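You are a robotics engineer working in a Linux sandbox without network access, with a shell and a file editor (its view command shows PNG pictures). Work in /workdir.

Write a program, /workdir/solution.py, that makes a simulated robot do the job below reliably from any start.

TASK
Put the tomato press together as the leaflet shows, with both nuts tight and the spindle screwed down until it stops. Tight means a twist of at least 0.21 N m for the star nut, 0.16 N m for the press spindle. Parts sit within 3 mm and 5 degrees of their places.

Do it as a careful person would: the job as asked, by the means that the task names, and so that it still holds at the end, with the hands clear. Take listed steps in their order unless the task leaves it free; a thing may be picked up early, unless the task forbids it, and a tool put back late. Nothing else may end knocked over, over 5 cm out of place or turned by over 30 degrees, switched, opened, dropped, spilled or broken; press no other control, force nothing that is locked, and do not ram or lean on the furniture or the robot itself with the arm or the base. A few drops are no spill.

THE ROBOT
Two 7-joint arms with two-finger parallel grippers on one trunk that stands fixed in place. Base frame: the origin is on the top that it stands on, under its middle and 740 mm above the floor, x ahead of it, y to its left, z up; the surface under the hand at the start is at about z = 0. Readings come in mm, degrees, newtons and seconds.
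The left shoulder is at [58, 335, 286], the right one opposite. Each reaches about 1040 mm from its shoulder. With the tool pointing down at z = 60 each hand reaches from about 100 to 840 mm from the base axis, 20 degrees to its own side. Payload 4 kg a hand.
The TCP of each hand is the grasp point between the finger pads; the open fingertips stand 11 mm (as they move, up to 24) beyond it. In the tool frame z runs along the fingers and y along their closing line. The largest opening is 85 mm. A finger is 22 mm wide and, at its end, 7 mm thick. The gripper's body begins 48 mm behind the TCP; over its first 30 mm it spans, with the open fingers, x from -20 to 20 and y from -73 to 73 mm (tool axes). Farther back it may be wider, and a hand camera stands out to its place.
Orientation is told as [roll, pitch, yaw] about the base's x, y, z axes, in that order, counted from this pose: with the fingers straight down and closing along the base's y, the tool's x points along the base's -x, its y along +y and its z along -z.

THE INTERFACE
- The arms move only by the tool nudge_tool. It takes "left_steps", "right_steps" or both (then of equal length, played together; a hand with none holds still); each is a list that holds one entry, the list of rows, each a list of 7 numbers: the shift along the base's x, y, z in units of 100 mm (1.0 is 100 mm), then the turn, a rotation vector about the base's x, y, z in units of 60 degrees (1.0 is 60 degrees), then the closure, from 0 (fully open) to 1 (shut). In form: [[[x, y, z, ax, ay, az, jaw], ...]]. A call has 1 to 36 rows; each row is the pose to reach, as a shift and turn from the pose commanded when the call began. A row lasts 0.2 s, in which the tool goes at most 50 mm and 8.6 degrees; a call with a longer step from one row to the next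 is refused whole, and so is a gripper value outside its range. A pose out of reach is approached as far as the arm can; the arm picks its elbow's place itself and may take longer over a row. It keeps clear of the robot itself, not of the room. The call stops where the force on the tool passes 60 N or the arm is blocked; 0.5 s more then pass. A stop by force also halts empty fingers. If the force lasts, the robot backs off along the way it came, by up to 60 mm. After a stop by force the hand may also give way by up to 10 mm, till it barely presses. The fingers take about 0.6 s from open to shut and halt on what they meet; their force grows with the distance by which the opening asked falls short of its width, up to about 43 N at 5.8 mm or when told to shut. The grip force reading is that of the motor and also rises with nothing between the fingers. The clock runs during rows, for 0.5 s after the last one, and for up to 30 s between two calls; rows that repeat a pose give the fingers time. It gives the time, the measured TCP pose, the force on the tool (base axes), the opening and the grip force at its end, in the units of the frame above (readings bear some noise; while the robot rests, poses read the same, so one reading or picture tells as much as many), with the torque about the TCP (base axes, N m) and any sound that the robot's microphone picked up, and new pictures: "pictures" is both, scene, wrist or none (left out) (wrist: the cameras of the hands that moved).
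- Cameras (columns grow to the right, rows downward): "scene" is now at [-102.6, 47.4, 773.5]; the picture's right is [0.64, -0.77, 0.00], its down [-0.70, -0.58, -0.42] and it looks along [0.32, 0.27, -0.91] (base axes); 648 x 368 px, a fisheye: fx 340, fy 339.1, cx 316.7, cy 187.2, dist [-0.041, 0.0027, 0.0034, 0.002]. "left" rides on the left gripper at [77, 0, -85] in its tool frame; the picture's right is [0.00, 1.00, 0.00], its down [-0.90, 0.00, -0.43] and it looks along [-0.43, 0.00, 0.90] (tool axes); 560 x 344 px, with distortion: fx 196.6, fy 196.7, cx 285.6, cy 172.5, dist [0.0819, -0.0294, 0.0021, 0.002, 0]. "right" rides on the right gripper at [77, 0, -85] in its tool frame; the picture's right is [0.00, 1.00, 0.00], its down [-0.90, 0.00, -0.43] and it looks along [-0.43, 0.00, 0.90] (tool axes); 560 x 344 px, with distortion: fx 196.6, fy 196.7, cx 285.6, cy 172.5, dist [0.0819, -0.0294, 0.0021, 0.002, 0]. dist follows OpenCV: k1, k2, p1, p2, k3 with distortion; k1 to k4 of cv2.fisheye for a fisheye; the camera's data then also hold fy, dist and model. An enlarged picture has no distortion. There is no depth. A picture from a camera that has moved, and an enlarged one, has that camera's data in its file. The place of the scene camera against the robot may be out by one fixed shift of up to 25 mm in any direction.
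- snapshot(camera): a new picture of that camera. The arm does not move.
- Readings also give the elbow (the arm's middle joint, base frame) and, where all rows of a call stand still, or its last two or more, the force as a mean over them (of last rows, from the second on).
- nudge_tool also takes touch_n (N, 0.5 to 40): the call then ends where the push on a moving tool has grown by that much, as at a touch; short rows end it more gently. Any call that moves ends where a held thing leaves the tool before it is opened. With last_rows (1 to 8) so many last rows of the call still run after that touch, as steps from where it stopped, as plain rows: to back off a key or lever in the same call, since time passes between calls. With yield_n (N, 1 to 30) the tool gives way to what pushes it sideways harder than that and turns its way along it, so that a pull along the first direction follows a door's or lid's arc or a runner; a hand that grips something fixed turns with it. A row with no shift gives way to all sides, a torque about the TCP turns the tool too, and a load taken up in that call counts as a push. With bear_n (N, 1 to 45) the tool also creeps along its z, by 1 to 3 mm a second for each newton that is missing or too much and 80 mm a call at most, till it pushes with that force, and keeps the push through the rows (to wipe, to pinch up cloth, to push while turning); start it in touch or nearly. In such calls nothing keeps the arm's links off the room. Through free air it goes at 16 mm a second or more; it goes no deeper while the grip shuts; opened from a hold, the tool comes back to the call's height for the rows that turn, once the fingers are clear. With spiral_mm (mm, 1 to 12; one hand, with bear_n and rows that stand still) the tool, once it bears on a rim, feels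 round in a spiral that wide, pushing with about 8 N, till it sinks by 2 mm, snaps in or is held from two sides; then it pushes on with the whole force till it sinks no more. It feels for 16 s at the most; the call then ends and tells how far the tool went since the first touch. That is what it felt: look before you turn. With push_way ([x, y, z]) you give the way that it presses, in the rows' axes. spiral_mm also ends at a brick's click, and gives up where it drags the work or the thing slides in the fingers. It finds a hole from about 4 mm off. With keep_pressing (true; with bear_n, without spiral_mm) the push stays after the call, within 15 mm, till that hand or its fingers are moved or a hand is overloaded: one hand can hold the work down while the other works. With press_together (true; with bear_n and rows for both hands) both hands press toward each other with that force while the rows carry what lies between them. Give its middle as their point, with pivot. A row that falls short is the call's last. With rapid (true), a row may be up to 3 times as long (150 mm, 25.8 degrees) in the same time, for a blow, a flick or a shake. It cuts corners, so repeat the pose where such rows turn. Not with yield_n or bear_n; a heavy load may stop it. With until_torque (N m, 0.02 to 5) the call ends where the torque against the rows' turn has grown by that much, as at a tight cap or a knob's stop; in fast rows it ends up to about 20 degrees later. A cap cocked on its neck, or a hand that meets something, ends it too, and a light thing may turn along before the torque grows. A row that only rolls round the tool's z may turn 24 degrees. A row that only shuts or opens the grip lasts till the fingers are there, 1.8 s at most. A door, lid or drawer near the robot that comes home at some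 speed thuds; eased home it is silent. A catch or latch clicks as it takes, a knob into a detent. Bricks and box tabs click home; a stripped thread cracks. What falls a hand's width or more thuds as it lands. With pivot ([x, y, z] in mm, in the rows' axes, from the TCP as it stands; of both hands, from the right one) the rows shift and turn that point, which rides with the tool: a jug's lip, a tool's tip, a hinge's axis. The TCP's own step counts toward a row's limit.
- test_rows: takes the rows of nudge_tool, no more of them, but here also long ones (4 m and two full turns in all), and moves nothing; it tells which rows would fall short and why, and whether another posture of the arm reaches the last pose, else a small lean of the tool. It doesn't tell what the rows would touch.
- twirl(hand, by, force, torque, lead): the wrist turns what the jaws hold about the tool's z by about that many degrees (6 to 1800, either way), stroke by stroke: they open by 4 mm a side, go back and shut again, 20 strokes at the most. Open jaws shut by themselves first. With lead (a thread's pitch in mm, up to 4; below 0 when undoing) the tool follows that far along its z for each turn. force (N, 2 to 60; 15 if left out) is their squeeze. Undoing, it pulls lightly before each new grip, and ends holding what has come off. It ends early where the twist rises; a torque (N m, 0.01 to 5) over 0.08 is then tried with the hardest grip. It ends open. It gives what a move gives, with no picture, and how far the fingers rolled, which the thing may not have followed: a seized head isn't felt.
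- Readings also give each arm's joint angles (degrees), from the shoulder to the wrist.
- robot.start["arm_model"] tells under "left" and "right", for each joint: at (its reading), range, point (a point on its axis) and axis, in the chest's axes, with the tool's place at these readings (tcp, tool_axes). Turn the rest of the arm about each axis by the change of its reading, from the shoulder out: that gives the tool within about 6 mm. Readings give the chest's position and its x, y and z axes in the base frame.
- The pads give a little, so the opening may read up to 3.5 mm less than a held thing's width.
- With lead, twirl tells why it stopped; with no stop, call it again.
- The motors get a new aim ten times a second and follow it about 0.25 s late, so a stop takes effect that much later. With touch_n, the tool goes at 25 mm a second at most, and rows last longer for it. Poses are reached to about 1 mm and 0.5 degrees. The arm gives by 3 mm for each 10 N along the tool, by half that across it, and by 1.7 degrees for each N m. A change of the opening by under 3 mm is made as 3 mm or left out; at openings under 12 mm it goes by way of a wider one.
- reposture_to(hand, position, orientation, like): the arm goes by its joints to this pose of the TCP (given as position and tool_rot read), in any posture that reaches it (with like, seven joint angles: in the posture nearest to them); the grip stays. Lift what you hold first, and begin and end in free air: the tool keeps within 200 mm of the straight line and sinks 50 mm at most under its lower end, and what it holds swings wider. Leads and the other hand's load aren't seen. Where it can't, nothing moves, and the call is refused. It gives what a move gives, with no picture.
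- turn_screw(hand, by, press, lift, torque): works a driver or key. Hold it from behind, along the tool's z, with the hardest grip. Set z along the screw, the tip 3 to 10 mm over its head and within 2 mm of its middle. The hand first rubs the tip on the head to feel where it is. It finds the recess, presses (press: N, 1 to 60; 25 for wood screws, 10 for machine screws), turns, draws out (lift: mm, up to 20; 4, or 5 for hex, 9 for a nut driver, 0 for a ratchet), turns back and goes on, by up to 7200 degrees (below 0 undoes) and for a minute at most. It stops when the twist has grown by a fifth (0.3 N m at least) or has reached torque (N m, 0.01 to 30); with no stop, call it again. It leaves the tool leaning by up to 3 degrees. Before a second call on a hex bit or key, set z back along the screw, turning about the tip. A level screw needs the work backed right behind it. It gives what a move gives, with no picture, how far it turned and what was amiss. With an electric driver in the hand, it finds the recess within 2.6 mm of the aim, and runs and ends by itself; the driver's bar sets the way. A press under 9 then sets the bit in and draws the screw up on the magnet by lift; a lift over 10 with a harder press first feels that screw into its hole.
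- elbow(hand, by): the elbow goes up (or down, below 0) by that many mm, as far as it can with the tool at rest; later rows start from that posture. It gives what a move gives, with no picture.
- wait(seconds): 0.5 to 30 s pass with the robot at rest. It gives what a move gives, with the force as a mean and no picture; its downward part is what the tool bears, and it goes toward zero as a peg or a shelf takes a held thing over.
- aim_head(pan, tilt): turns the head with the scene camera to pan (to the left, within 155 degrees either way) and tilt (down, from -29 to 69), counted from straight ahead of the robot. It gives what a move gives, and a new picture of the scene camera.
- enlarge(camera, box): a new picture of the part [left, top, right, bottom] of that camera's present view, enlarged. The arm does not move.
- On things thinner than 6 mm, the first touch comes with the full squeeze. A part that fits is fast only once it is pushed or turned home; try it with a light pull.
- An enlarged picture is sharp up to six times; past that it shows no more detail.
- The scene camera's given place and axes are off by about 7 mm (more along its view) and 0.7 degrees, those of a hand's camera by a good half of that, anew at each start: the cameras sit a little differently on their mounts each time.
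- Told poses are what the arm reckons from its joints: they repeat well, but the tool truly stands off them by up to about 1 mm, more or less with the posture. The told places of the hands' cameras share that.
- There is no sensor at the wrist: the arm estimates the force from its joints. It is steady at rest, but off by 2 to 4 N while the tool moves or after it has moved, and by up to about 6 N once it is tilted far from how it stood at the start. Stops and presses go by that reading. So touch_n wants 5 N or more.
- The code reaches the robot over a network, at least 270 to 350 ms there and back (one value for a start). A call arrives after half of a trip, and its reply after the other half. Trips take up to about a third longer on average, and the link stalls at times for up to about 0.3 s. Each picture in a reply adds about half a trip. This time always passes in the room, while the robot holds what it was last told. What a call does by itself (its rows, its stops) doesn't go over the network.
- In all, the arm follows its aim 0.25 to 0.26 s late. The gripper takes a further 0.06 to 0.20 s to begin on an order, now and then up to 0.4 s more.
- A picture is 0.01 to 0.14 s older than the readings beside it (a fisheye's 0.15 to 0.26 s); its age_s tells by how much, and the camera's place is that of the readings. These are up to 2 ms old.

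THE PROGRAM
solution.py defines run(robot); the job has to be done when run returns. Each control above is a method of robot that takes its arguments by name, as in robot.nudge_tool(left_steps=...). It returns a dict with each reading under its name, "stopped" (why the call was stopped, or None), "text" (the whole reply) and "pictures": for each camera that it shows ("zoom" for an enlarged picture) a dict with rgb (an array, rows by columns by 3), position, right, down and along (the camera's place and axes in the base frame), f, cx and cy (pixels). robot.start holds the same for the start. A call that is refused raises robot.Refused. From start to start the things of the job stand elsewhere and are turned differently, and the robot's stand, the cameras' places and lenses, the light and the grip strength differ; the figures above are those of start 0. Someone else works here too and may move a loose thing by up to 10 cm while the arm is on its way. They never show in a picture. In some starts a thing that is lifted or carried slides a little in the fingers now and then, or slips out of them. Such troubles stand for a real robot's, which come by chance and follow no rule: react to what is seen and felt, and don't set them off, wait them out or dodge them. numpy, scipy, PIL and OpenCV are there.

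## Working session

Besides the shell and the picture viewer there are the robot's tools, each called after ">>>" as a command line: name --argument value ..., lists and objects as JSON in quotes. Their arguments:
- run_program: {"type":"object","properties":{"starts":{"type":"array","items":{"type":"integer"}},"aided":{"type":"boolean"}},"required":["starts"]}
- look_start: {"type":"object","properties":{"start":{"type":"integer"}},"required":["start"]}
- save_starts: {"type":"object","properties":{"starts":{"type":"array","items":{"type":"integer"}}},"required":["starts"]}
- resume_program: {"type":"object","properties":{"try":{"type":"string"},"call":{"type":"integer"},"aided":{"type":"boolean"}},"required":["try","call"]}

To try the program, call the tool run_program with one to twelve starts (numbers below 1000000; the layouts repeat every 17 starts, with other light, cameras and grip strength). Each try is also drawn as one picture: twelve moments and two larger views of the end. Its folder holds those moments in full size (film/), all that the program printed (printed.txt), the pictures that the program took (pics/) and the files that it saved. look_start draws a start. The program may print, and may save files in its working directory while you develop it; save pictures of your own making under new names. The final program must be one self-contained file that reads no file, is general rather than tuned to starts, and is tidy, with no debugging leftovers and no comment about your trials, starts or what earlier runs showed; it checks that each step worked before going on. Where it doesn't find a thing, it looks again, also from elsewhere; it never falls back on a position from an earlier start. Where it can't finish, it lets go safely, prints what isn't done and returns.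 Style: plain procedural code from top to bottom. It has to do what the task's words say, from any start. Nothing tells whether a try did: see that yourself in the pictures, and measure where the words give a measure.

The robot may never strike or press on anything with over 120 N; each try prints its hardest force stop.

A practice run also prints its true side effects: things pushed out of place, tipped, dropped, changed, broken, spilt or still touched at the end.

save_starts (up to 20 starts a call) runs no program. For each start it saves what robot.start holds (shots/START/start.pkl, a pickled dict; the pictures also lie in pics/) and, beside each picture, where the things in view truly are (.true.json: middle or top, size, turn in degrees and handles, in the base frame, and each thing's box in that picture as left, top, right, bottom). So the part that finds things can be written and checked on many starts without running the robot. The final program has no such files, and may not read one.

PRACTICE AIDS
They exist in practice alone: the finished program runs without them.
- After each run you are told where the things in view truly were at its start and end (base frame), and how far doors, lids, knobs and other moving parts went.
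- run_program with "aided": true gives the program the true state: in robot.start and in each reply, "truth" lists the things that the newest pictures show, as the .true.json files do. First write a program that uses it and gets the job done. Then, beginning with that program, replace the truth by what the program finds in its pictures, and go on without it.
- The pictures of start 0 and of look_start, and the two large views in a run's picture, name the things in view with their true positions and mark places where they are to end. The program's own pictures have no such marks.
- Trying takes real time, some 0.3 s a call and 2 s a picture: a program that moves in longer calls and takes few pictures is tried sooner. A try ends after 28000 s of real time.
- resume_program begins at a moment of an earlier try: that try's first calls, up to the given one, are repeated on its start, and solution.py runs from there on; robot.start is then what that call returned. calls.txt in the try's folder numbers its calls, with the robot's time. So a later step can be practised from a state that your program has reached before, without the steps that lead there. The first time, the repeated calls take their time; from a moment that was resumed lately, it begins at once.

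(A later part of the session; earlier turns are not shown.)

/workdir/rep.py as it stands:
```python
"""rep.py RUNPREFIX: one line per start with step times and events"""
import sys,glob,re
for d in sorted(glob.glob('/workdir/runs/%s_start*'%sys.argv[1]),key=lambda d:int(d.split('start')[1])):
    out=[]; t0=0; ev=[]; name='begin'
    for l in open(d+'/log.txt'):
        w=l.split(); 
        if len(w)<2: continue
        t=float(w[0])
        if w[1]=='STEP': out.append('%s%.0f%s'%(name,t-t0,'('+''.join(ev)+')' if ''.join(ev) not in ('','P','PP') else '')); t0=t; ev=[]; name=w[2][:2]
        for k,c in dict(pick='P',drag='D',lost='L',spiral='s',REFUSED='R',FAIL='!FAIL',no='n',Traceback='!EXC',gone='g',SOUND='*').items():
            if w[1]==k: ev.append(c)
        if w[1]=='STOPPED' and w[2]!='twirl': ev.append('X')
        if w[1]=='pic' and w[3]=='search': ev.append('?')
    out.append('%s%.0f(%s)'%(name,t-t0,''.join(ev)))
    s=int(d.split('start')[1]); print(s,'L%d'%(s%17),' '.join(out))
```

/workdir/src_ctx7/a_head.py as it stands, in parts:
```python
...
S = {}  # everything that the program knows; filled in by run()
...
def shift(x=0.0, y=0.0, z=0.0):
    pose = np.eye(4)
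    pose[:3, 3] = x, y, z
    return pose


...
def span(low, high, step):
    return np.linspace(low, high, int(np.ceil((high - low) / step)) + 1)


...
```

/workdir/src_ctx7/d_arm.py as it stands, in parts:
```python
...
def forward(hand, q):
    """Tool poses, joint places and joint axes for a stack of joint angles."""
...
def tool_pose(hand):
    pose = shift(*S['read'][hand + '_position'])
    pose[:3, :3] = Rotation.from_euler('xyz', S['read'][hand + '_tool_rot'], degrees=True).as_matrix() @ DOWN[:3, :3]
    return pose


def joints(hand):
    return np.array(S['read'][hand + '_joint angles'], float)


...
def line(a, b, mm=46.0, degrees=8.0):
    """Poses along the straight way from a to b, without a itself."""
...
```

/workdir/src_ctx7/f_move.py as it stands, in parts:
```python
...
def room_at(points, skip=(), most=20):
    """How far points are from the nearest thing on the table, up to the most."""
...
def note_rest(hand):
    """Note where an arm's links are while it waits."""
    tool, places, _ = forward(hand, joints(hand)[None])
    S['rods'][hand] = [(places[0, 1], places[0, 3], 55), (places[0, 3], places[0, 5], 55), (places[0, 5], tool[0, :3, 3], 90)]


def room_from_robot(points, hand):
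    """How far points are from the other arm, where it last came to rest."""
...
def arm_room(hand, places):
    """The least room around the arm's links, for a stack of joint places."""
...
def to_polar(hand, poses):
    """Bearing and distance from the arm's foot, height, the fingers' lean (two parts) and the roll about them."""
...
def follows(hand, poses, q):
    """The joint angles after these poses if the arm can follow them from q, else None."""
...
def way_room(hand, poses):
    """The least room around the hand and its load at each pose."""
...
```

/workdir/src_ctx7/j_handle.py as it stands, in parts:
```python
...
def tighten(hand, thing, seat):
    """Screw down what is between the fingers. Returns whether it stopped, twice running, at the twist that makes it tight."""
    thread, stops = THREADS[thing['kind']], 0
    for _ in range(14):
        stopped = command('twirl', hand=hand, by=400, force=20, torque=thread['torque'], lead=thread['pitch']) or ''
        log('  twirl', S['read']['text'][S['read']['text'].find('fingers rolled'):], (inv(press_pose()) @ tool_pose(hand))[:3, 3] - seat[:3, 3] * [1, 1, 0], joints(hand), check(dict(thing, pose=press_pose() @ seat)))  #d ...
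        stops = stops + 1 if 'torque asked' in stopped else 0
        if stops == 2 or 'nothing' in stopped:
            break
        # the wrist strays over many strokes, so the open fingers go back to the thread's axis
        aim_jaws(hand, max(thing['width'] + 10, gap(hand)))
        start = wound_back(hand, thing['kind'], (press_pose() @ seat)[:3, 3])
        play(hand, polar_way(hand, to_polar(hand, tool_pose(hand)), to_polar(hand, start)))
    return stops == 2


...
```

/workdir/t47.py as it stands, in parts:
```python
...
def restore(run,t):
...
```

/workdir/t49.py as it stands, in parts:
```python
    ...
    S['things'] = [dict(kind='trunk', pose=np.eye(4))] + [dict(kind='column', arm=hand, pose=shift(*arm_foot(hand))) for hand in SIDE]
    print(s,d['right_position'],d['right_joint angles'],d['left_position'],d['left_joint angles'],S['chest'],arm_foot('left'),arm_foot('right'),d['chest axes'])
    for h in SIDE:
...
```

>>> run_program --starts '[52,54,55,56,58,64]'

```text
start 52: the program ran to its end; ended at 1717 s after 713 calls; force stops 0; side effects: none; picture: runs/018_start52/film.png
truly, at the start (base frame, mm): press base middle [393.0, 300.0, 56.0], turned -135.0 degrees; basket stave middle [479.0, 619.0, 5.0], turned 123.0 degrees; basket stave middle [702.0, 701.0, 5.0], turned -124.0 degrees; basket stave middle [573.0, 428.0, 50.0], turned -70.0 degrees; basket stave middle [766.0, 370.0, 5.0], turned -11.0 degrees; basket stave middle [675.0, 524.0, 50.0], turned -98.0 degrees; basket stave middle [706.0, 415.0, 5.0], turned -94.0 degrees; basket stave middle [746.0, 450.0, 5.0], turned 89.0 degrees; basket stave middle [522.0, 233.0, 5.0], turned 127.0 degrees; basket stave middle [346.0, 504.0, 5.0], turned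 23.0 degrees; basket stave middle [716.0, 390.0, 14.0], turned 168.0 degrees; pressing plate middle [-77.0, 125.0, 34.0], turned -62.0 degrees; thrust block middle [192.0, -138.0, 23.0], turned 167.0 degrees; basket hoop middle [187.0, 147.0, 8.0], turned -137.0 degrees; press yoke middle [654.0, 435.0, 32.0], turned -135.0 degrees; star nut middle [100.0, -8.0, 11.0], turned 48.0 degrees
truly, at the end (base frame, mm): press base middle [393.0, 300.0, 56.0], turned -135.0 degrees; basket stave middle [454.0, 320.0, 68.0], turned -63.0 degrees; basket stave middle [346.0, 265.0, 68.0], turned 117.0 degrees; basket stave middle [372.0, 239.0, 68.0], turned -27.0 degrees; basket stave middle [391.0, 353.0, 68.0], turned 9.0 degrees; basket stave middle [409.0, 232.0, 68.0], turned -171.0 degrees; basket stave middle [340.0, 302.0, 68.0], turned -99.0 degrees; basket stave middle [357.0, 336.0, 68.0], turned 45.0 degrees; basket stave middle [460.0, 283.0, 68.0], turned 81.0 degrees; basket stave middle [443.0, 249.0, 68.0], turned 45.0 degrees; basket stave middle [428.0, 347.0, 68.0], turned 153.0 degrees; pressing plate middle [400.0, 294.0, 52.0], turned 57.0 degrees; thrust block middle [400.0, 293.0, 98.0], turned -117.0 degrees; basket hoop middle [401.0, 294.0, 112.0], turned -138.0 degrees; press yoke middle [400.0, 293.0, 120.0], turned -135.0 degrees; star nut middle [304.0, 197.0, 111.0], turned 107.0 degrees

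start 54: the program ran to its end; ended at 1787 s after 732 calls; force stops 0; side effects: none; picture: runs/018_start54/film.png
truly, at the start (base frame, mm): press base middle [393.0, 229.0, 56.0], turned -135.0 degrees; basket stave middle [709.0, 642.0, 5.0], turned 32.0 degrees; basket stave middle [580.0, 199.0, 5.0], turned -57.0 degrees; basket stave middle [513.0, 387.0, 31.0], turned 149.0 degrees; basket stave middle [417.0, 697.0, 5.0], turned -44.0 degrees; basket stave middle [566.0, 610.0, 5.0], turned 111.0 degrees; basket stave middle [726.0, 264.0, 5.0], turned -152.0 degrees; basket stave middle [352.0, 494.0, 5.0], turned 165.0 degrees; basket stave middle [414.0, 568.0, 50.0], turned 70.0 degrees; basket stave middle [604.0, 400.0, 5.0], turned -66.0 degrees; basket stave middle [800.0, 574.0, 5.0], turned 150.0 degrees; pressing plate middle [65.0, -150.0, 34.0], turned -37.0 degrees; thrust block middle [390.0, 30.0, 23.0], turned 33.0 degrees; basket hoop middle [186.0, 73.0, 8.0], turned -134.0 degrees; press yoke middle [654.0, 364.0, 32.0], turned -135.0 degrees; star nut middle [477.0, 104.0, 11.0], turned -161.0 degrees
truly, at the end (base frame, mm): press base middle [393.0, 229.0, 56.0], turned -135.0 degrees; basket stave middle [345.0, 194.0, 68.0], turned -63.0 degrees; basket stave middle [454.0, 250.0, 68.0], turned -63.0 degrees; basket stave middle [409.0, 162.0, 68.0], turned -171.0 degrees; basket stave middle [460.0, 212.0, 68.0], turned -99.0 degrees; basket stave middle [428.0, 276.0, 68.0], turned -27.0 degrees; basket stave middle [390.0, 282.0, 68.0], turned -171.0 degrees; basket stave middle [443.0, 179.0, 68.0], turned -135.0 degrees; basket stave middle [372.0, 167.0, 68.0], turned -27.0 degrees; basket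 stave middle [340.0, 232.0, 68.0], turned -99.0 degrees; basket stave middle [357.0, 265.0, 68.0], turned -135.0 degrees; pressing plate middle [400.0, 222.0, 52.0], turned 10.0 degrees; thrust block middle [400.0, 222.0, 98.0], turned 64.0 degrees; basket hoop middle [401.0, 223.0, 112.0], turned -120.0 degrees; press yoke middle [400.0, 223.0, 120.0], turned -135.0 degrees; star nut middle [496.0, 317.0, 111.0], turned -85.0 degrees

start 55: the program ran to its end; ended at 920 s after 493 calls; force stops 0; side effects: none; picture: runs/018_start55/film.png
truly, at the start (base frame, mm): press base middle [252.0, 229.0, 56.0], turned -135.0 degrees; basket stave middle [225.0, 513.0, 50.0], turned 77.0 degrees; basket stave middle [342.0, 566.0, 5.0], turned 161.0 degrees; basket stave middle [234.0, 395.0, 5.0], turned -112.0 degrees; basket stave middle [419.0, 399.0, 30.0], turned -141.0 degrees; basket stave middle [318.0, 481.0, 5.0], turned 123.0 degrees; basket stave middle [50.0, 437.0, 5.0], turned 84.0 degrees; basket stave middle [604.0, 236.0, 5.0], turned -166.0 degrees; basket stave middle [532.0, 645.0, 5.0], turned 108.0 degrees; basket stave middle [571.0, 487.0, 5.0], turned 128.0 degrees; basket stave middle [430.0, 328.0, 5.0], turned 137.0 degrees; thrust block middle [49.0, -231.0, 23.0], turned -66.0 degrees; basket hoop middle [-96.0, 142.0, 8.0], turned -48.0 degrees; press yoke middle [544.0, 331.0, 32.0], turned -148.0 degrees; star nut middle [421.0, 136.0, 11.0], turned -122.0 degrees; star nut middle [253.0, 30.0, 11.0], turned -71.0 degrees
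truly, at the end (base frame, mm): press base middle [252.0, 229.0, 56.0], turned -135.0 degrees; basket stave middle [231.0, 168.0, 68.0], turned -27.0 degrees; basket stave middle [302.0, 179.0, 68.0], turned -135.0 degrees; basket stave middle [319.0, 213.0, 68.0], turned 81.0 degrees; basket stave middle [249.0, 283.0, 68.0], turned -171.0 degrees; basket stave middle [705.0, 295.0, 5.0], turned 20.0 degrees; basket stave middle [268.0, 162.0, 68.0], turned 9.0 degrees; basket stave middle [286.0, 276.0, 68.0], turned 153.0 degrees; basket stave middle [532.0, 645.0, 5.0], turned 108.0 degrees; basket stave middle [313.0, 250.0, 68.0], turned -63.0 degrees; basket stave middle [353.0, 85.0, 50.0], turned 140.0 degrees; pressing plate middle [258.0, 222.0, 52.0], turned 1.0 degrees; thrust block middle [258.0, 223.0, 98.0], turned -126.0 degrees; basket hoop middle [-96.0, 142.0, 8.0], turned -48.0 degrees; press yoke middle [544.0, 331.0, 32.0], turned -148.0 degrees; star nut middle [421.0, 136.0, 11.0], turned -122.0 degrees
FAIL stave 7
FAIL stave 8
FAIL stave 9
FAIL hoop 0
FAIL yoke 0

start 56: the program ran to its end; ended at 1702 s after 716 calls; force stops 0; side effects: none; picture: runs/018_start56/film.png
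truly, at the start (base frame, mm): press base middle [266.0, 540.0, 56.0], turned -90.0 degrees; basket stave middle [300.0, 782.0, 5.0], turned -152.0 degrees; basket stave middle [349.0, 1041.0, 5.0], turned 174.0 degrees; basket stave middle [81.0, 638.0, 5.0], turned 91.0 degrees; basket stave middle [431.0, 761.0, 5.0], turned 90.0 degrees; basket stave middle [84.0, 496.0, 5.0], turned -124.0 degrees; basket stave middle [40.0, 806.0, 5.0], turned 5.0 degrees; basket stave middle [76.0, 978.0, 5.0], turned -150.0 degrees; basket stave middle [517.0, 853.0, 5.0], turned 43.0 degrees; basket stave middle [421.0, 609.0, 5.0], turned 152.0 degrees; basket stave middle [423.0, 504.0, 5.0], turned 6.0 degrees; pressing plate middle [169.0, 80.0, 34.0], turned -170.0 degrees; thrust block middle [519.0, 206.0, 23.0], turned -10.0 degrees; basket hoop middle [240.0, 280.0, 8.0], turned -90.0 degrees; press yoke middle [355.0, 820.0, 32.0], turned -90.0 degrees; star nut middle [360.0, 76.0, 11.0], turned 136.0 degrees
truly, at the end (base frame, mm): press base middle [266.0, 540.0, 56.0], turned -90.0 degrees; basket stave middle [257.0, 482.0, 68.0], turned 162.0 degrees; basket stave middle [227.0, 504.0, 68.0], turned -54.0 degrees; basket stave middle [325.0, 504.0, 68.0], turned 53.0 degrees; basket stave middle [257.0, 598.0, 68.0], turned 18.0 degrees; basket stave middle [295.0, 482.0, 68.0], turned -163.0 degrees; basket stave middle [295.0, 598.0, 68.0], turned 162.0 degrees; basket stave middle [227.0, 576.0, 68.0], turned -126.0 degrees; basket stave middle [215.0, 540.0, 68.0], turned -90.0 degrees; basket stave middle [325.0, 576.0, 68.0], turned 126.0 degrees; basket stave middle [337.0, 540.0, 68.0], turned 90.0 degrees; pressing plate middle [276.0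, 540.0, 52.0], turned -65.0 degrees; thrust block middle [276.0, 540.0, 98.0], turned 50.0 degrees; basket hoop middle [275.0, 541.0, 112.0], turned -75.0 degrees; press yoke middle [276.0, 541.0, 120.0], turned -90.0 degrees; star nut middle [276.0, 675.0, 111.0], turned -67.0 degrees

start 58: the program ran to its end; ended at 1853 s after 760 calls; force stops 0; side effects: none; picture: runs/018_start58/film.png
truly, at the start (base frame, mm): press base middle [393.0, 300.0, 56.0], turned -135.0 degrees; basket stave middle [659.0, 536.0, 13.0], turned -56.0 degrees; basket stave middle [711.0, 559.0, 5.0], turned 104.0 degrees; basket stave middle [687.0, 402.0, 5.0], turned -5.0 degrees; basket stave middle [588.0, 281.0, 5.0], turned -3.0 degrees; basket stave middle [836.0, 580.0, 5.0], turned -160.0 degrees; basket stave middle [370.0, 568.0, 5.0], turned 46.0 degrees; basket stave middle [495.0, 676.0, 5.0], turned -32.0 degrees; basket stave middle [625.0, 788.0, 5.0], turned -150.0 degrees; basket stave middle [817.0, 536.0, 50.0], turned -129.0 degrees; basket stave middle [373.0, 137.0, 5.0], turned -121.0 degrees; pressing plate middle [-65.0, 144.0, 34.0], turned -135.0 degrees; thrust block middle [104.0, -187.0, 23.0], turned 16.0 degrees; basket hoop middle [117.0, 189.0, 8.0], turned -131.0 degrees; press yoke middle [654.0, 435.0, 32.0], turned -135.0 degrees; star nut middle [326.0, 63.0, 11.0], turned -116.0 degrees
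truly, at the end (base frame, mm): press base middle [393.0, 300.0, 56.0], turned -135.0 degrees; basket stave middle [346.0, 265.0, 68.0], turned -63.0 degrees; basket stave middle [357.0, 336.0, 68.0], turned 45.0 degrees; basket stave middle [428.0, 347.0, 68.0], turned -27.0 degrees; basket stave middle [460.0, 283.0, 68.0], turned 81.0 degrees; basket stave middle [340.0, 303.0, 68.0], turned 81.0 degrees; basket stave middle [410.0, 233.0, 68.0], turned 9.0 degrees; basket stave middle [455.0, 321.0, 68.0], turned -63.0 degrees; basket stave middle [390.0, 353.0, 68.0], turned -171.0 degrees; basket stave middle [372.0, 238.0, 68.0], turned 153.0 degrees; basket stave middle [443.0, 250.0, 68.0], turned -135.0 degrees; pressing plate middle [400.0, 293.0, 52.0], turned -15.0 degrees; thrust block middle [400.0, 293.0, 98.0], turned 92.0 degrees; basket hoop middle [400.0, 294.0, 112.0], turned -46.0 degrees; press yoke middle [400.0, 293.0, 120.0], turned -135.0 degrees; star nut middle [304.0, 198.0, 111.0], turned -13.0 degrees

start 64: the program ran to its end; ended at 1667 s after 723 calls; force stops 0; side effects: none; picture: runs/018_start64/film.png
truly, at the start (base frame, mm): press base middle [100.0, 606.0, 56.0], turned 175.0 degrees; basket stave middle [203.0, 1143.0, 5.0], turned 131.0 degrees; basket stave middle [98.0, 898.0, 11.0], turned 94.0 degrees; basket stave middle [142.0, 767.0, 5.0], turned -39.0 degrees; basket stave middle [247.0, 735.0, 5.0], turned -95.0 degrees; basket stave middle [371.0, 765.0, 5.0], turned -32.0 degrees; basket stave middle [53.0, 858.0, 5.0], turned -167.0 degrees; basket stave middle [449.0, 816.0, 5.0], turned -176.0 degrees; basket stave middle [303.0, 858.0, 5.0], turned 7.0 degrees; basket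 stave middle [113.0, 965.0, 5.0], turned 96.0 degrees; basket stave middle [353.0, 835.0, 5.0], turned 156.0 degrees; pressing plate middle [192.0, 154.0, 34.0], turned -75.0 degrees; thrust block middle [435.0, 92.0, 23.0], turned -169.0 degrees; basket hoop middle [373.0, 498.0, 8.0], turned 173.0 degrees; press yoke middle [439.0, 1012.0, 32.0], turned -42.0 degrees; star nut middle [305.0, 290.0, 11.0], turned -99.0 degrees
truly, at the end (base frame, mm): press base middle [100.0, 606.0, 56.0], turned 175.0 degrees; basket stave middle [68.0, 648.0, 68.0], turned 31.0 degrees; basket stave middle [94.0, 535.0, 68.0], turned -5.0 degrees; basket stave middle [40.0, 582.0, 68.0], turned -77.0 degrees; basket stave middle [59.0, 550.0, 68.0], turned -41.0 degrees; basket stave middle [156.0, 572.0, 68.0], turned 67.0 degrees; basket stave middle [131.0, 544.0, 68.0], turned 31.0 degrees; basket stave middle [43.0, 619.0, 68.0], turned -113.0 degrees; basket stave middle [159.0, 609.0, 68.0], turned 103.0 degrees; basket stave middle [104.0, 657.0, 68.0], turned -5.0 degrees; basket stave middle [140.0, 642.0, 68.0], turned -41.0 degrees; pressing plate middle [100.0, 595.0, 52.0], turned 55.0 degrees; thrust block middle [99.0, 595.0, 98.0], turned -54.0 degrees; basket hoop middle [99.0, 596.0, 112.0], turned -115.0 degrees; press yoke middle [100.0, 596.0, 120.0], turned -5.0 degrees; star nut middle [234.0, 584.0, 111.0], turned -48.0 degrees
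```

```bash
cd /workdir && python3 rep.py 018 | cut -c1-400; cat lg.sh; grep -n "STEP\|FAIL" runs/018_start55/log.txt | tail -14
```

```text
52 L1 begin58 pl68 bl30 st33 st33 st65 st64(gPP) st94(PgPP) st119(PPP) st136(PPgPP) st92(PPP) st88(PPP) st63 ho32 yo30 nu277(PPP) nu224 sp206(PP)
54 L3 begin46 pl95 bl27 st36 st66 st59 st131(PPX*LPP) st72 st84(PgPP) st104(PgPgP) st59 st121(PPPP) st94(DPP) ho29 yo62(PXss) nu257 nu226 sp214(PP)
55 L4 begin58 pl115 bl100 st39 st82 st156(PPX*LPgPP) st77(PPXLP) st99(PPP) st65 st73 st46(Pn!FAIL) st10(n!FAIL) st0(!FAIL) ho0(!FAIL) yo0(!FAIL)
56 L5 begin50 pl45 bl31 st75(PgP) st77(PgP) st67 st68 st65 st111(gPPP) st58 st141(PPgPP) st60 st109(PPPP) ho30 yo27 nu237 nu230 sp217(PP)
58 L7 begin59 pl65 bl30 st69 st101(PPP) st70 st69 st87(PPP) st62 st60 st142(PPPP) st194(gPgPPPPggDgPP) st114(PgPP) ho56 yo39(PXs) nu225 nu227 sp179(P)
64 L13 begin49 pl48 bl40 st54 st59 st64 st83(PggPP) st77(PPgP) st79(PPP) st79(PPP) st71 st63 st87(DPP) ho30 yo65(PPXs) nu264 nu225 sp224(PP)
# lg.sh RUN [from] [to] [width]: the log in short
grep -v "pic \|   fit\|cand\|task l\|by joints\|  feel\|lifted\|  gap\|  base\|SOUND\|  load\|STOPPED twirl" runs/$1/log.txt | awk -v a=${2:-0} -v b=${3:-99999} '$1>=a && $1<=b' | sed 's/stopped: the twist at the wrist rose to the torque asked for/TQ/; s/TRUE-est/T/; s/  */ /g' | cut -c1-${4:-120}
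413:550 STEP stave 3 cpu 57
501:627 STEP stave 4 cpu 63
558:726 STEP stave 5 cpu 70
607:791 STEP stave 6 cpu 74
656:864 STEP stave 7 cpu 78
686:910 FAIL stave 7
687:910 STEP stave 8 cpu 81
749:920 FAIL stave 8
750:920 STEP stave 9 cpu 91
811:920 FAIL stave 9
812:920 STEP hoop 0 cpu 102
883:920 FAIL hoop 0
884:920 STEP yoke 0 cpu 108
955:920 FAIL yoke 0
```

View /workdir/runs/018_start55/film.png

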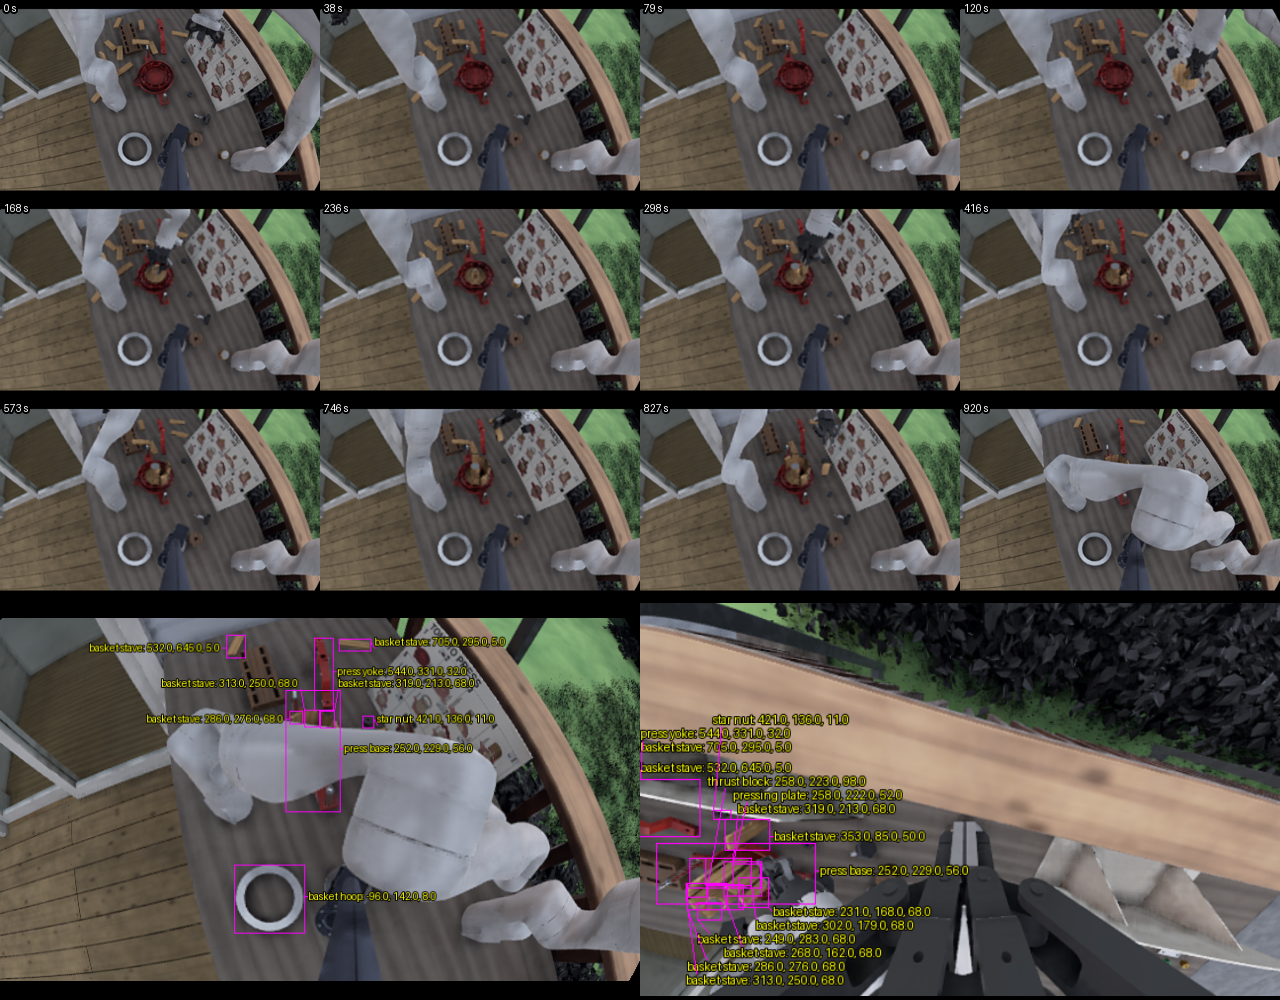

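```bash
cd /workdir && sed -n '656,700p' runs/018_start55/log.txt | cut -c1-220; tail -5 runs/018_start55/calls.txt | cut -c1-300
```

```text
864 STEP stave 7 cpu 78
864  task right 4.5
867     pic 134 examine
867    fit nut [421.  134.2  11. ] tilt 0.0 blur 1.38 support 0.98 shown 1.00 own 0.31 bare 0.00
867    fit nut [253.1  27.5  11. ] tilt 0.0 blur 14.19 support 0.90 shown 0.38 own 0.33 bare 0.00
867    fit stave [429.7 327.9   5. ] tilt 90.0 blur 2.03 support 0.79 shown 1.00 own 1.00 bare 0.00
870     pic 135 examine
870    fit stave [429.8 328.2   5. ] tilt 90.0 blur 0.89 support 0.99 shown 0.67 own 1.00 bare 0.00
870  pick stave left [429.8 328.2   5. ] aim 1 lean 33.0 open 43 
873   feel  [0.1 0.2 0.3] [ 0.6  0.7 -0.4]
874   gap 32.0 [ 0.1 -0.7 -0.1] [0.4 0.7 0.8]
876   lifted 32.0 [-0.5 -0.2 -1.1] [0.11, 0.08, -0.07]
882     pic 136 check_load
882   load stave [-0.2  0.   0.4] [ 0.  -0.1 -0.1] support 0.97 
882     pic 137 lower
887     pic 138 check_load
887   load stave [-0.2 -0.   0.5] [ 0.  -0.1 -0. ] support 0.97 
891   feel  [0.9 0.4 1.8] [-0.8  2.8  3.7]
894  task right 4.5
895   no way up [-48.4 386.  114.2  56.8   8.3  97.8] [ 60. 330. 430.   0.  -0.  -0.]
895  task left 999.0
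895   by joints 2 [-28.  -6.   2.  89.   0.  96.  -0.] [75. 20. -0. 82. -0. 59.  0.]
904     pic 139 hunt
904  task left 999.0
906     pic 140 hunt
906  task left 999.0
908     pic 141 hunt
908  task left 999.0
910     pic 142 hunt
910  task left 999.0
910 FAIL stave 7
910 STEP stave 8 cpu 81
910  task left 1.0
910   by joints 2 [74. 20. -2. 82.  1. 59. -1.] [-31.  -6.  -0.  89.  -0.  96.   0.]
920   no way up [-53.3 392.5 135.5  56.   13.  102.6] [-4.010e+01  3.967e+02  1.522e+02 -0.000e+00  1.500e+01  1.000e-01]
920  task left 1.0
920   by joints None [ 102.   53.   29.   87.   21.   82. -135.] [ 39.  12.  -1. 129.   0.  24.  -0.]
920  task left 1.0
920   by joints None [ 102.   53.   29.   87.   21.   82. -135.] [40. 32. -0. 94.  0. 68.  0.]
920  task left 1.0
920   by joints None [ 102.   53.   29.   87.   21.   82. -135.] [ 40.  21.  -0. 112.   0.  47. -90.]
920  task left 1.0
920   by joints None [ 102.   53.   29.   87.   21.   82. -135.] [ 40.  21.  -0. 112.   0.  47.  90.]
920  task left 1.0
920   by joints None [ 102.   53.   29.   87.   21.   82. -135.] [-14.  59. -19.  90. -34.  86. 147.]
489 910.3 s enlarge
490 914.1 s reposture_to
491 917.3 s reposture_to
492 918.7 s nudge_tool
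493 920.2 s nudge_tool
```

```bash
cd /workdir && cat t47.py | head -40; cat dev.py | head -60; sed -n '700,712p' runs/018_start55/log.txt | cut -c1-200
```

```text
from dev import *
def restore(run,t):
    R=records(run); p=[p for p in R if p['t']<=t][-1]; setup(int(run.split('start')[1]))
    S.update(things=p['things'],table=p['table'],seated=[t for t in p['things'] if 'seat' in t],shunned=[],rods=dict(left=[],right=[]),active='left',spout=np.zeros(3),clutter=np.full((MAP_SIZE,MAP_SIZE),99,np.float32))
    for h in SIDE:
        S['read'][h+'_joint angles']=p['q'][h]; T=forward(h,p['q'][h][None])[0][0]
        S['read'][h+'_position']=T[:3,3]; S['read'][h+'_tool_rot']=Rotation.from_matrix(T[:3,:3]@DOWN[:3,:3]).as_euler('xyz',degrees=True)
        S['held'][h]=next((t for t in p['things'] if t.get('hand')==h),None)
    S['read'][p['hand']+'_finger_gap']=p['gap']; S['jaw']=dict(left=1-p['gap']/85,right=1.0); S['read'][OTHER_HAND[p['hand']]+'_finger_gap']=0
    note_rest(OTHER_HAND[p['hand']]); S['camera'][p['hand']]=p['camera']
    return p
if __name__=='__main__':
    restore('013_start21',1195)
    th=[t for t in loose('stave') if lean(t['pose'])<10][0]
    for pl in (7,8,9):
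      for g in usable_grips('left',th,th['pose'],FINAL)[:3]:
        tools=press_pose()@seats_for('stave',pl)@g['pose']; tools=tools[tools[:,2,2]<0]
        print(pl,'lean',lean(g['pose']).round(),to_polar('left',tools)[:,[1,3,4,5]].round().tolist(),'room',hand_room('left',tools,16,[th]),hand_room('left',tools@shift(0,0,-40),16,[th]),postures('left',tools)[1],postures('left',shift(0,0,40)@tools)[1])
import json,pickle,glob,sys,time,os
for _f in sorted(glob.glob('/workdir/'+os.environ.get('SRC','src')+'/[a-y]_*.py')): exec(compile(open(_f).read(),_f,'exec'))
job_survey=survey
np.set_printoptions(precision=2,suppress=True,linewidth=170)
MOUNT=np.eye(4); MOUNT[:3,:3]=np.array([[0,1,0],[-.9028,0,-.43],[-.43,0,.9028]]).T; MOUNT[:3,3]=77,0,-85
def rawview(p,rgb,fix=np.eye(4),opening=85.2):
    cam=np.eye(4); cam[:3,:3]=np.array([p['right'],p['down'],p['along']]).T; cam[:3,3]=p['position']
    c=cam@fix
    v=dict(told=cam,eye=c[:3,3],axes=c[:3,:3],f=p['f'],centre=np.array([p['cx'],p['cy']])-.5,tone=tones(rgb),rgb=rgb)
    v['open']=np.pad(np.ones((340,556),np.uint8),2)
    if opening is not None: v['open']&=~covered(v,[(hand_solids(opening)[:7],c@inv(MOUNT))],3)
    return v
def loadview(f,fix=np.eye(4),opening=85.2):
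    return rawview(json.load(open(f[:-4]+'.json')),cv2.imread(f)[...,::-1].copy(),fix,opening)
def setfix(v,fix):
    c=v['told']@fix; v['eye']=c[:3,3]; v['axes']=c[:3,:3]
def overlay(v,items,sc=2,others=(),gamma=1):
    im=cv2.resize((255*(v['rgb'][...,::-1]/255.)**gamma).astype('u1'),None,fx=sc,fy=sc,interpolation=cv2.INTER_CUBIC)
    for n,(sh,pose) in enumerate(items):
        i=shown_edges(sh,pose,v,others); i=i[in_sight(v,apply(pose,sh['points'][i]))] if len(i) else i; px=project(v,apply(pose,sh['points'][i]))[0]
        for p in (px+.5)*sc-.5: cv2.circle(im,(int(round(p[0])),int(round(p[1]))),1,[(0,255,0),(255,255,0),(255,0,255),(0,255,255)][n%4],-1)
    return im
def sheet(ims,cols,f='/workdir/pics/a.png'):
    H=max(i.shape[0] for i in ims);W=max(i.shape[1] for i in ims)
    M=np.zeros(((len(ims)+cols-1)//cols*H,cols*W,3),np.uint8)
    for k,i in enumerate(ims): M[k//cols*H:k//cols*H+i.shape[0],k%cols*W:k%cols*W+i.shape[1]]=i
    cv2.imwrite(f,M)
def plane(v,o,a,b,ur,vr,s,gs=10,gamma=1):
    U,V=np.meshgrid(np.arange(ur[0],ur[1],1/s),np.arange(vr[0],vr[1],1/s))
    im=lookup(v['rgb'][...,::-1].copy(),project(v,np.array(o)+U[...,None]*np.array(a)+V[...,None]*np.array(b))[0])
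    im=(255*(im/255.)**gamma).astype('u1'); g=im.copy()
    for x in range(-600,600,gs):
        cv2.line(g,(int((x-ur[0])*s),0),(int((x-ur[0])*s),5000),(0,255,255),1);cv2.line(g,(0,int((x-vr[0])*s)),(5000,int((x-vr[0])*s)),(0,255,255),1)
    im=cv2.addWeighted(im,.75,g,.25,0)
    for x in range(-600,600,gs):
        cv2.putText(im,str(x),(int((x-ur[0])*s)-8,10),0,.33,(255,255,0));cv2.putText(im,str(x),(0,int((x-vr[0])*s)+3),0,.33,(255,255,0))
    return im
from scipy.optimize import least_squares
import builtins
def parfit(build,par,free,views,fixes=None,reaches=(4,3,2,1.5,1,.7,.7),verbose=True):
    """build(par)->[(shape,pose)]; fixes: name->list of views whose hand-eye twist is par[name+i]"""
    G=globals(); par=dict(par)
    def setcams(p):
        for n,vs in (fixes or {}).items():
            for v in vs: setfix(v,twist(np.array([p[n+str(i)] for i in range(6)])*np.repeat([1,np.pi/180],3)))
    for reach in reaches:
        rec=[]; G['round']=lambda x:(rec.append(builtins.round(x)),rec[-1])[1]
        items=build(par); setcams(par); obs=[]
        for v in views:
            for n,(sh,pose) in enumerate(items):
                if 'only' in v and n not in v['only']: continue
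                i=shown_edges(sh,pose,v,[(s['solids'],q) for m,(s,q) in enumerate(items) if m!=n and 'only' not in v])
                if len(i): i=i[in_sight(v,apply(pose,sh['points'][i]))]
                if len(i)<3: continue
                px,nm,off,cl,dp=find_edges(v,apply(pose,sh['points'][i]),sh['along'][i]@pose[:3,:3].T,reach)
                obs.append((v,n,i,px+nm*off[:,None],nm,np.sqrt(cl)*dp/v['f']))
        def res(x):
            p=dict(par,**dict(zip(free,x))); it=iter(rec); G['round']=lambda x:next(it)
            items=build(p); setcams(p)
            return np.concatenate([((project(v,apply(items[n][1],items[n][0]['points'][i]))[0]-px)*nm).sum(1)*w for v,n,i,px,nm,w in obs]+[(x-x0)*.05])
920   by joints None [ 102.   53.   29.   87.   21.   82. -135.] [-14.  59. -19.  90. -34.  86. 147.]
920  task left 1.0
920   by joints None [ 102.   53.   29.   87.   21.   82. -135.] [  92.   50.   20.   96.   32.   78. -143.]
920  task left 1.0
920   by joints None [ 102.   53.   29.   87.   21.   82. -135.] [ 82.  36.  15. 104.  29.  64.  44.]
920  task left 1.0
920   by joints None [ 102.   53.   29.   87.   21.   82. -135.] [ -2.  37. -16. 104. -28.  64. -44.]
920  task left 1.0
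920   by joints None [ 102.   53.   29.   87.   21.   82. -135.] [  82.   36.   15.  104.   29.   64. -136.]
920  task left 1.0
920   by joints None [ 102.   53.   29.   87.   21.   82. -135.] [-13.  51. -20.  95. -31.  78. 143.]
920  task left 1.0
920   by joints None [ 102.   53.   29.   87.   21.   82. -135.] [ 14.  26. -11. 109. -18.  52. 118.]
```

```bash
cd /workdir && cat > t65.py <<'EOF'
from t47 import *
restore('018_start55',905)
S['read']['left_finger_gap']=44; S['jaw']['left']=1-44/85
S['rods']['left']=[]
h='left'
q=joints(h); T=tool_pose(h); print(q,to_polar(h,T))
print('right q',joints('right'))
S['read']['right_joint angles']=[-28,-6,2,89,0,96,0]; note_rest('right')
tools,places,_=forward(h,q[None]); print(places[0].round()); print('arm room',arm_room(h,places))
parts=span(0,1,.125)[:,None]
for a,b in ((1,3),(3,5),(5,6)):
    P=places[0,a]+parts*(places[0,b]-places[0,a]); print(room_at(P,[t for t in S['things'] if t.get('arm')==h],120), room_from_robot(P[None],h))
print('hand room',way_room(h,T[None]))
for name,d in (('up',Z),('out',X),('y',Y)):
    top=shift(*60*d)@T; poses=np.array([T]+line(T,top,20)); print(name,follows(h,poses,q),way_room(h,poses))
EOF
python3 t65.py
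```

```text
[ 100.2   53.8   29.8   92.3   22.1   75.7 -135.8] [-53.27 392.55 135.43  56.01  13.05 102.64]
right q [73.5 19.6 -2.4 81.7  1.  58.7 -0.6]
[[  60.  330.  158.]
 [  65.  329.  286.]
 [  41.  161.  410.]
 [   6.   -7.  532.]
 [  84. -125.  378.]
 [ 127. -184.  302.]
 [ 218.  -76.  212.]]
arm room [-26.84]
[120.   120.   120.   120.   120.    97.72  55.42  27.48  23.16] [[99. 99. 99. 99. 99. 99. 99. 99. 99.]]
[ 23.16  35.31  47.46  59.61  74.76  97.15 119.54 120.   112.71] [[99. 99. 99. 99. 99. 99. 99. 99. 99.]]
[112.71 120.   120.   120.   120.   120.   120.   120.   120.  ] [[99. 99. 99. 99. 99. 99. 99. 99. 99.]]
hand room [18.]
up None [18. 18. 18. 18.]
out None [18.   18.   18.   14.75]
y None [18. 18. 18. 18.]
```

```bash
cd /workdir && for s in 52 54 56 58 64; do echo == $s; grep "twirl fingers\|sits\|STEP nut\|STEP spin" runs/018_start$s/log.txt | awk '/STEP/{if(p)print p2 "\n" p1 "\n" p; p="";next}{p2=p1;p1=p;p=$0}END{print p2 "\n" p1 "\n" p}' | grep -v "^$" | tail -9 | sed 's/fingers rolled//; s/  */ /g; s/stopped: the twist at the wrist rose to the torque asked for/TQ/' | cut -c1-130; done; sh lg.sh 018_start54 1020 1095 150
```

```text
== 52
1261 twirl : 186.0 | strokes: 3 | TQ [ -0.3 0.5 133.9] [ 3.9 15.1 -29.2 130.4 12.4 36.9 48.7] 
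1279 twirl : 12.0 | strokes: 2 | TQ [ -0.3 0.3 134.4] [ 28.3 12.7 0. 131. 0. 36.5 -69.1] 
1282 sits [ 0.3 0.1 -0.1] 0.2 support 0.86 
1487 twirl : 143.0 | strokes: 3 | TQ [-8.000e-01 -1.000e-01 1.341e+02] [-11.1 29.5 -5.2 102.6 3.9 48.2 16.5] 
1503 twirl : 11.0 | strokes: 2 | TQ [ -0.4 0.3 134.4] [ 4.9 29.7 18. 103.1 -11.7 49.2 -55.5] 
1506 sits [ 0.3 -0. -0.1] 0.1 support 0.93 
1692 twirl : 223.0 | strokes: 3 | TQ [ -0.7 0.3 197.3] [-22. 16. -35.1 113.5 11.8 54.1 80.5] 
1710 twirl : 1.0 | strokes: 2 | TQ [ -0.3 0.3 201. ] [ 4.7 12.3 -1.7 114.1 0.4 53.7 -80.7] 
1712 sits [ 0.9 0.3 -2. ] 0.8 support 0.58 
== 54
1320 twirl : 186.0 | strokes: 3 | TQ [-1.000e-01 6.000e-01 1.331e+02] [ 11.8 20.8 -35.2 123.7 18.5 40.5 51.7] 
1339 twirl : 22.0 | strokes: 2 | TQ [ 0.3 -0.3 133.5] [ 38.1 16.7 -1.9 124.6 1. 38.7 -62. ] 
1342 sits [0.3 0. 0.1] 0.2 support 0.87 
1549 twirl : 181.0 | strokes: 3 | TQ [-1.000e+00 1.000e-01 1.344e+02] [-10. 30.1 -16.7 102.9 11.4 48.7 46.6] 
1566 twirl : 1.0 | strokes: 2 | TQ [ -0.4 0.3 134.1] [ 14.2 29.2 18.4 104. -12. 48.7 -62.9] 
1568 sits [0.5 0.4 1.4] 0.5 support 0.85 
1761 twirl : 222.0 | strokes: 3 | TQ [-1.300e+00 1.000e-01 1.973e+02] [-12.6 18.7 -38. 110.9 13.7 55.4 76.5] 
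1780 twirl : 2.0 | strokes: 2 | TQ [-1.000e-01 4.000e-01 2.008e+02] [ 15.7 13.8 -2.2 112.1 0.7 53.9 -83. ] 
1782 sits [ 0.4 0.7 -2.3] 0.7 support 0.46 
== 56
1232 twirl : 161.0 | strokes: 3 | TQ [ -1.2 -0.4 133.3] [-31.4 8. -13.7 138.3 3.8 34.2 21.3] 
1249 twirl : 18.0 | strokes: 2 | TQ [ -0.3 -0.3 134.3] [-17.8 7. 1.2 138.8 0. 34.2 -63.7] 
1251 sits [-0.1 0.4 -0.2] 0.2 support 0.84 
1462 twirl : 178.0 | strokes: 3 | TQ [ -0.6 0.3 133.8] [-61. 25.9 -4.2 109. 2.6 45. 44.6] 
1478 twirl : 1.0 | strokes: 2 | TQ [-1.000e-01 6.000e-01 1.346e+02] [-36.1 27.6 30.3 109.6 -18.5 47.6 -59.8] 
1481 sits [-0.1 0. -0. ] 0.0 support 0.92 
1677 twirl : 202.0 | strokes: 3 | TQ [ -2.3 -0.9 196.2] [-35.2 7.8 10.2 121.1 -1.5 51.5 96.3] 
1695 twirl : 1.0 | strokes: 2 | TQ [ 0. 0.9 200.8] [-17.7 7.4 29.5 121.3 -4.6 52.5 -74.6] 
1698 sits [ 0.1 0.8 -2.7] 0.8 support 0.62 
== 58
1424 twirl : 172.0 | strokes: 3 | TQ [ -0.2 -0.6 134.3] [ 9.4 14.2 -22.5 130.3 9.3 37. 24.3] 
1440 twirl : 1.0 | strokes: 2 | TQ [ -0.5 -0.3 133.9] [ 30.8 12.6 3. 131.1 -1. 36.4 -82.2] 
1442 sits [ 0.1 0.1 -0. ] 0.2 support 0.87 
1650 twirl : 167.0 | strokes: 3 | TQ [1.000e-01 1.000e+00 1.339e+02] [-16.9 30.3 -13.3 102. 8.9 48.8 40.7] 
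1667 twirl : 11.0 | strokes: 2 | TQ [ -0.6 0.4 134.4] [ 5.1 29.7 18.8 103.1 -12.3 49.2 -58.3] 
1669 sits [0.2 0. 0.9] 0.2 support 0.92 
1827 twirl : 222.0 | strokes: 3 | TQ [ -0.2 0. 198.2] [-22.2 15.8 -34.5 113.5 10.8 54. 79. ] 
1845 twirl : 1.0 | strokes: 2 | TQ [3.000e-01 2.000e-01 2.014e+02] [ 4.7 12.2 -1.6 114.2 0.4 53.6 -82.1] 
1848 sits [-0.1 1.1 1.5] 1.0 support 0.60 
== 64
1193 twirl : 173.0 | strokes: 3 | TQ [ 1.1 0.3 134.1] [-106.8 14. 3.1 128.8 -1.6 37.1 42.5] 
1210 twirl : 1.0 | strokes: 2 | TQ [ -0.2 0. 134. ] [-82.9 14.9 31.5 129.6 -12.6 38.1 -67. ] 
1212 sits [-0.7 -0.2 0.7] 0.5 support 0.95 
1417 twirl : 172.0 | strokes: 3 | TQ [ 0.2 -0.6 133.8] [-60.1 16. -5. 126. 2. 38.1 29.8] 
1435 twirl : 31.0 | strokes: 2 | TQ [ 0.6 -0.4 134.7] [-32.8 16.3 28.5 127.1 -12.5 39. -84.3] 
1437 sits [-0.2 0.2 -0. ] 0.2 support 0.89 
1644 twirl : 230.0 | strokes: 4 | TQ [ 0.5 -0.7 196.8] [-43.5 3.1 40.6 127. -2.7 50.6 -23.4] 
1659 twirl : 1.0 | strokes: 2 | TQ [-0.000e+00 -1.000e-01 2.004e+02] [-40.3 2.4 43.4 126.8 -2.2 51.3 -76.8] 
1661 sits [-0.9 0.3 -0.1] 0.9 support 0.60 
1021 seat height [0.2 1.5]
1023 sits [ 0.4 -0.3 2. ] 0.4 support 0.93 
1023 STEP yoke 0 cpu 86
1029 pick yoke left [635.9 295.5 32. ] aim None lean 0.0 open 33.6 
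1049 seat height [ 1.1 25.6]
1055 STOPPED nudge_tool stopped in row 3 (left hand): it sank and bears again, or is held from two sides; the commanded pose is now the measured one
1055 spiral stopped in row 3 (left hand): it sank and bears again, or is held from two sides; the commanded pose is now the measured one [ 1.3 1.8 13.
1062 seat height [ 3.8 16.1]
1082 spiral None [ 0.2 -0.9 -0.7]
1085 sits [-0.2 1. 0.7] 0.2 support 0.87 
1085 STEP nut 0 cpu 88
1093 pick nut left [193.3 260.2 11. ] aim 1 lean 30.0 open 40 
```

```bash
cd /workdir && sh lg.sh 018_start58 800 1130 150; cat runs/018_start54/printed.txt | tail
```

```text
811 seat height [0.9 0. ]
814 sits [1.4 2.7 2.7] 1.1 support 0.91 
814 STEP stave 8 cpu 55
820 gone stave [658.9 536.5 13.8] shown 0.94 own 0.35 bare 0.47
820 new stave score 0.23
824 pick stave left [642.1 542.3 50. ] aim None lean 0.0 open 21 
842 gone stave [642.1 542.3 50. ] shown 1.00 own 0.00 bare 0.17
842 new stave score 0.38
846 pick stave left [650.7 545.1 50. ] aim None lean 0.0 open 21 
859 pick stave left [652.1 544.9 50. ] aim None lean 15.0 open 21 
875 pick stave left [652.1 544.9 50. ] aim None lean 15.0 open 21 
887 pick stave left [652.1 544.9 50. ] aim None lean 15.0 open 21 
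905 gone stave [652.1 544.9 50. ] shown 1.00 own 1.00 bare 0.00
905 new stave score 0.31
908 gone stave [630.8 582.7 50. ] shown 0.83 own 1.00 bare 0.00
918 drag [836.2 579.9 5. ] [-101.6 -42.1 0. ] lean 25.0 open 36 
929 dragged [-96.4 -40.2 -0.2] [1.8 1.4 8.3] None
930 gone stave [739.8 539.7 5. ] shown 1.00 own 0.50 bare 0.17
930 new stave score 0.53
942 pick stave left [729. 536. 5.] aim 1 lean 33.0 open 43 
962 new stave score 0.17
982 pick stave left [632.2 400.9 50. ] aim None lean 0.0 open 21 
1005 seat height [ 0.1 -0.2]
1008 sits [ 0.1 0.3 -0.1] 0.3 support 0.87 
1008 STEP stave 9 cpu 70
1026 pick stave left [650.5 560.1 5. ] aim 2 lean 0.0 open 43 
1049 gone stave [601.5 330. 5. ] shown 1.00 own 0.80 bare 0.20
1049 new stave score 0.50
1069 pick stave left [596.3 314.4 5. ] aim 1 lean 33.0 open 43 
1096 pick stave left [632.9 398.2 50. ] aim None lean 0.0 open 21 
1119 seat height [0.8 0.3]
1122 sits [ 0.6 -0. 0.3] 0.1 support 0.91 
1122 STEP hoop 0 cpu 75
1128 pick hoop left [117.1 189.1 8. ] aim 1 lean 25.0 open 30.5 
```

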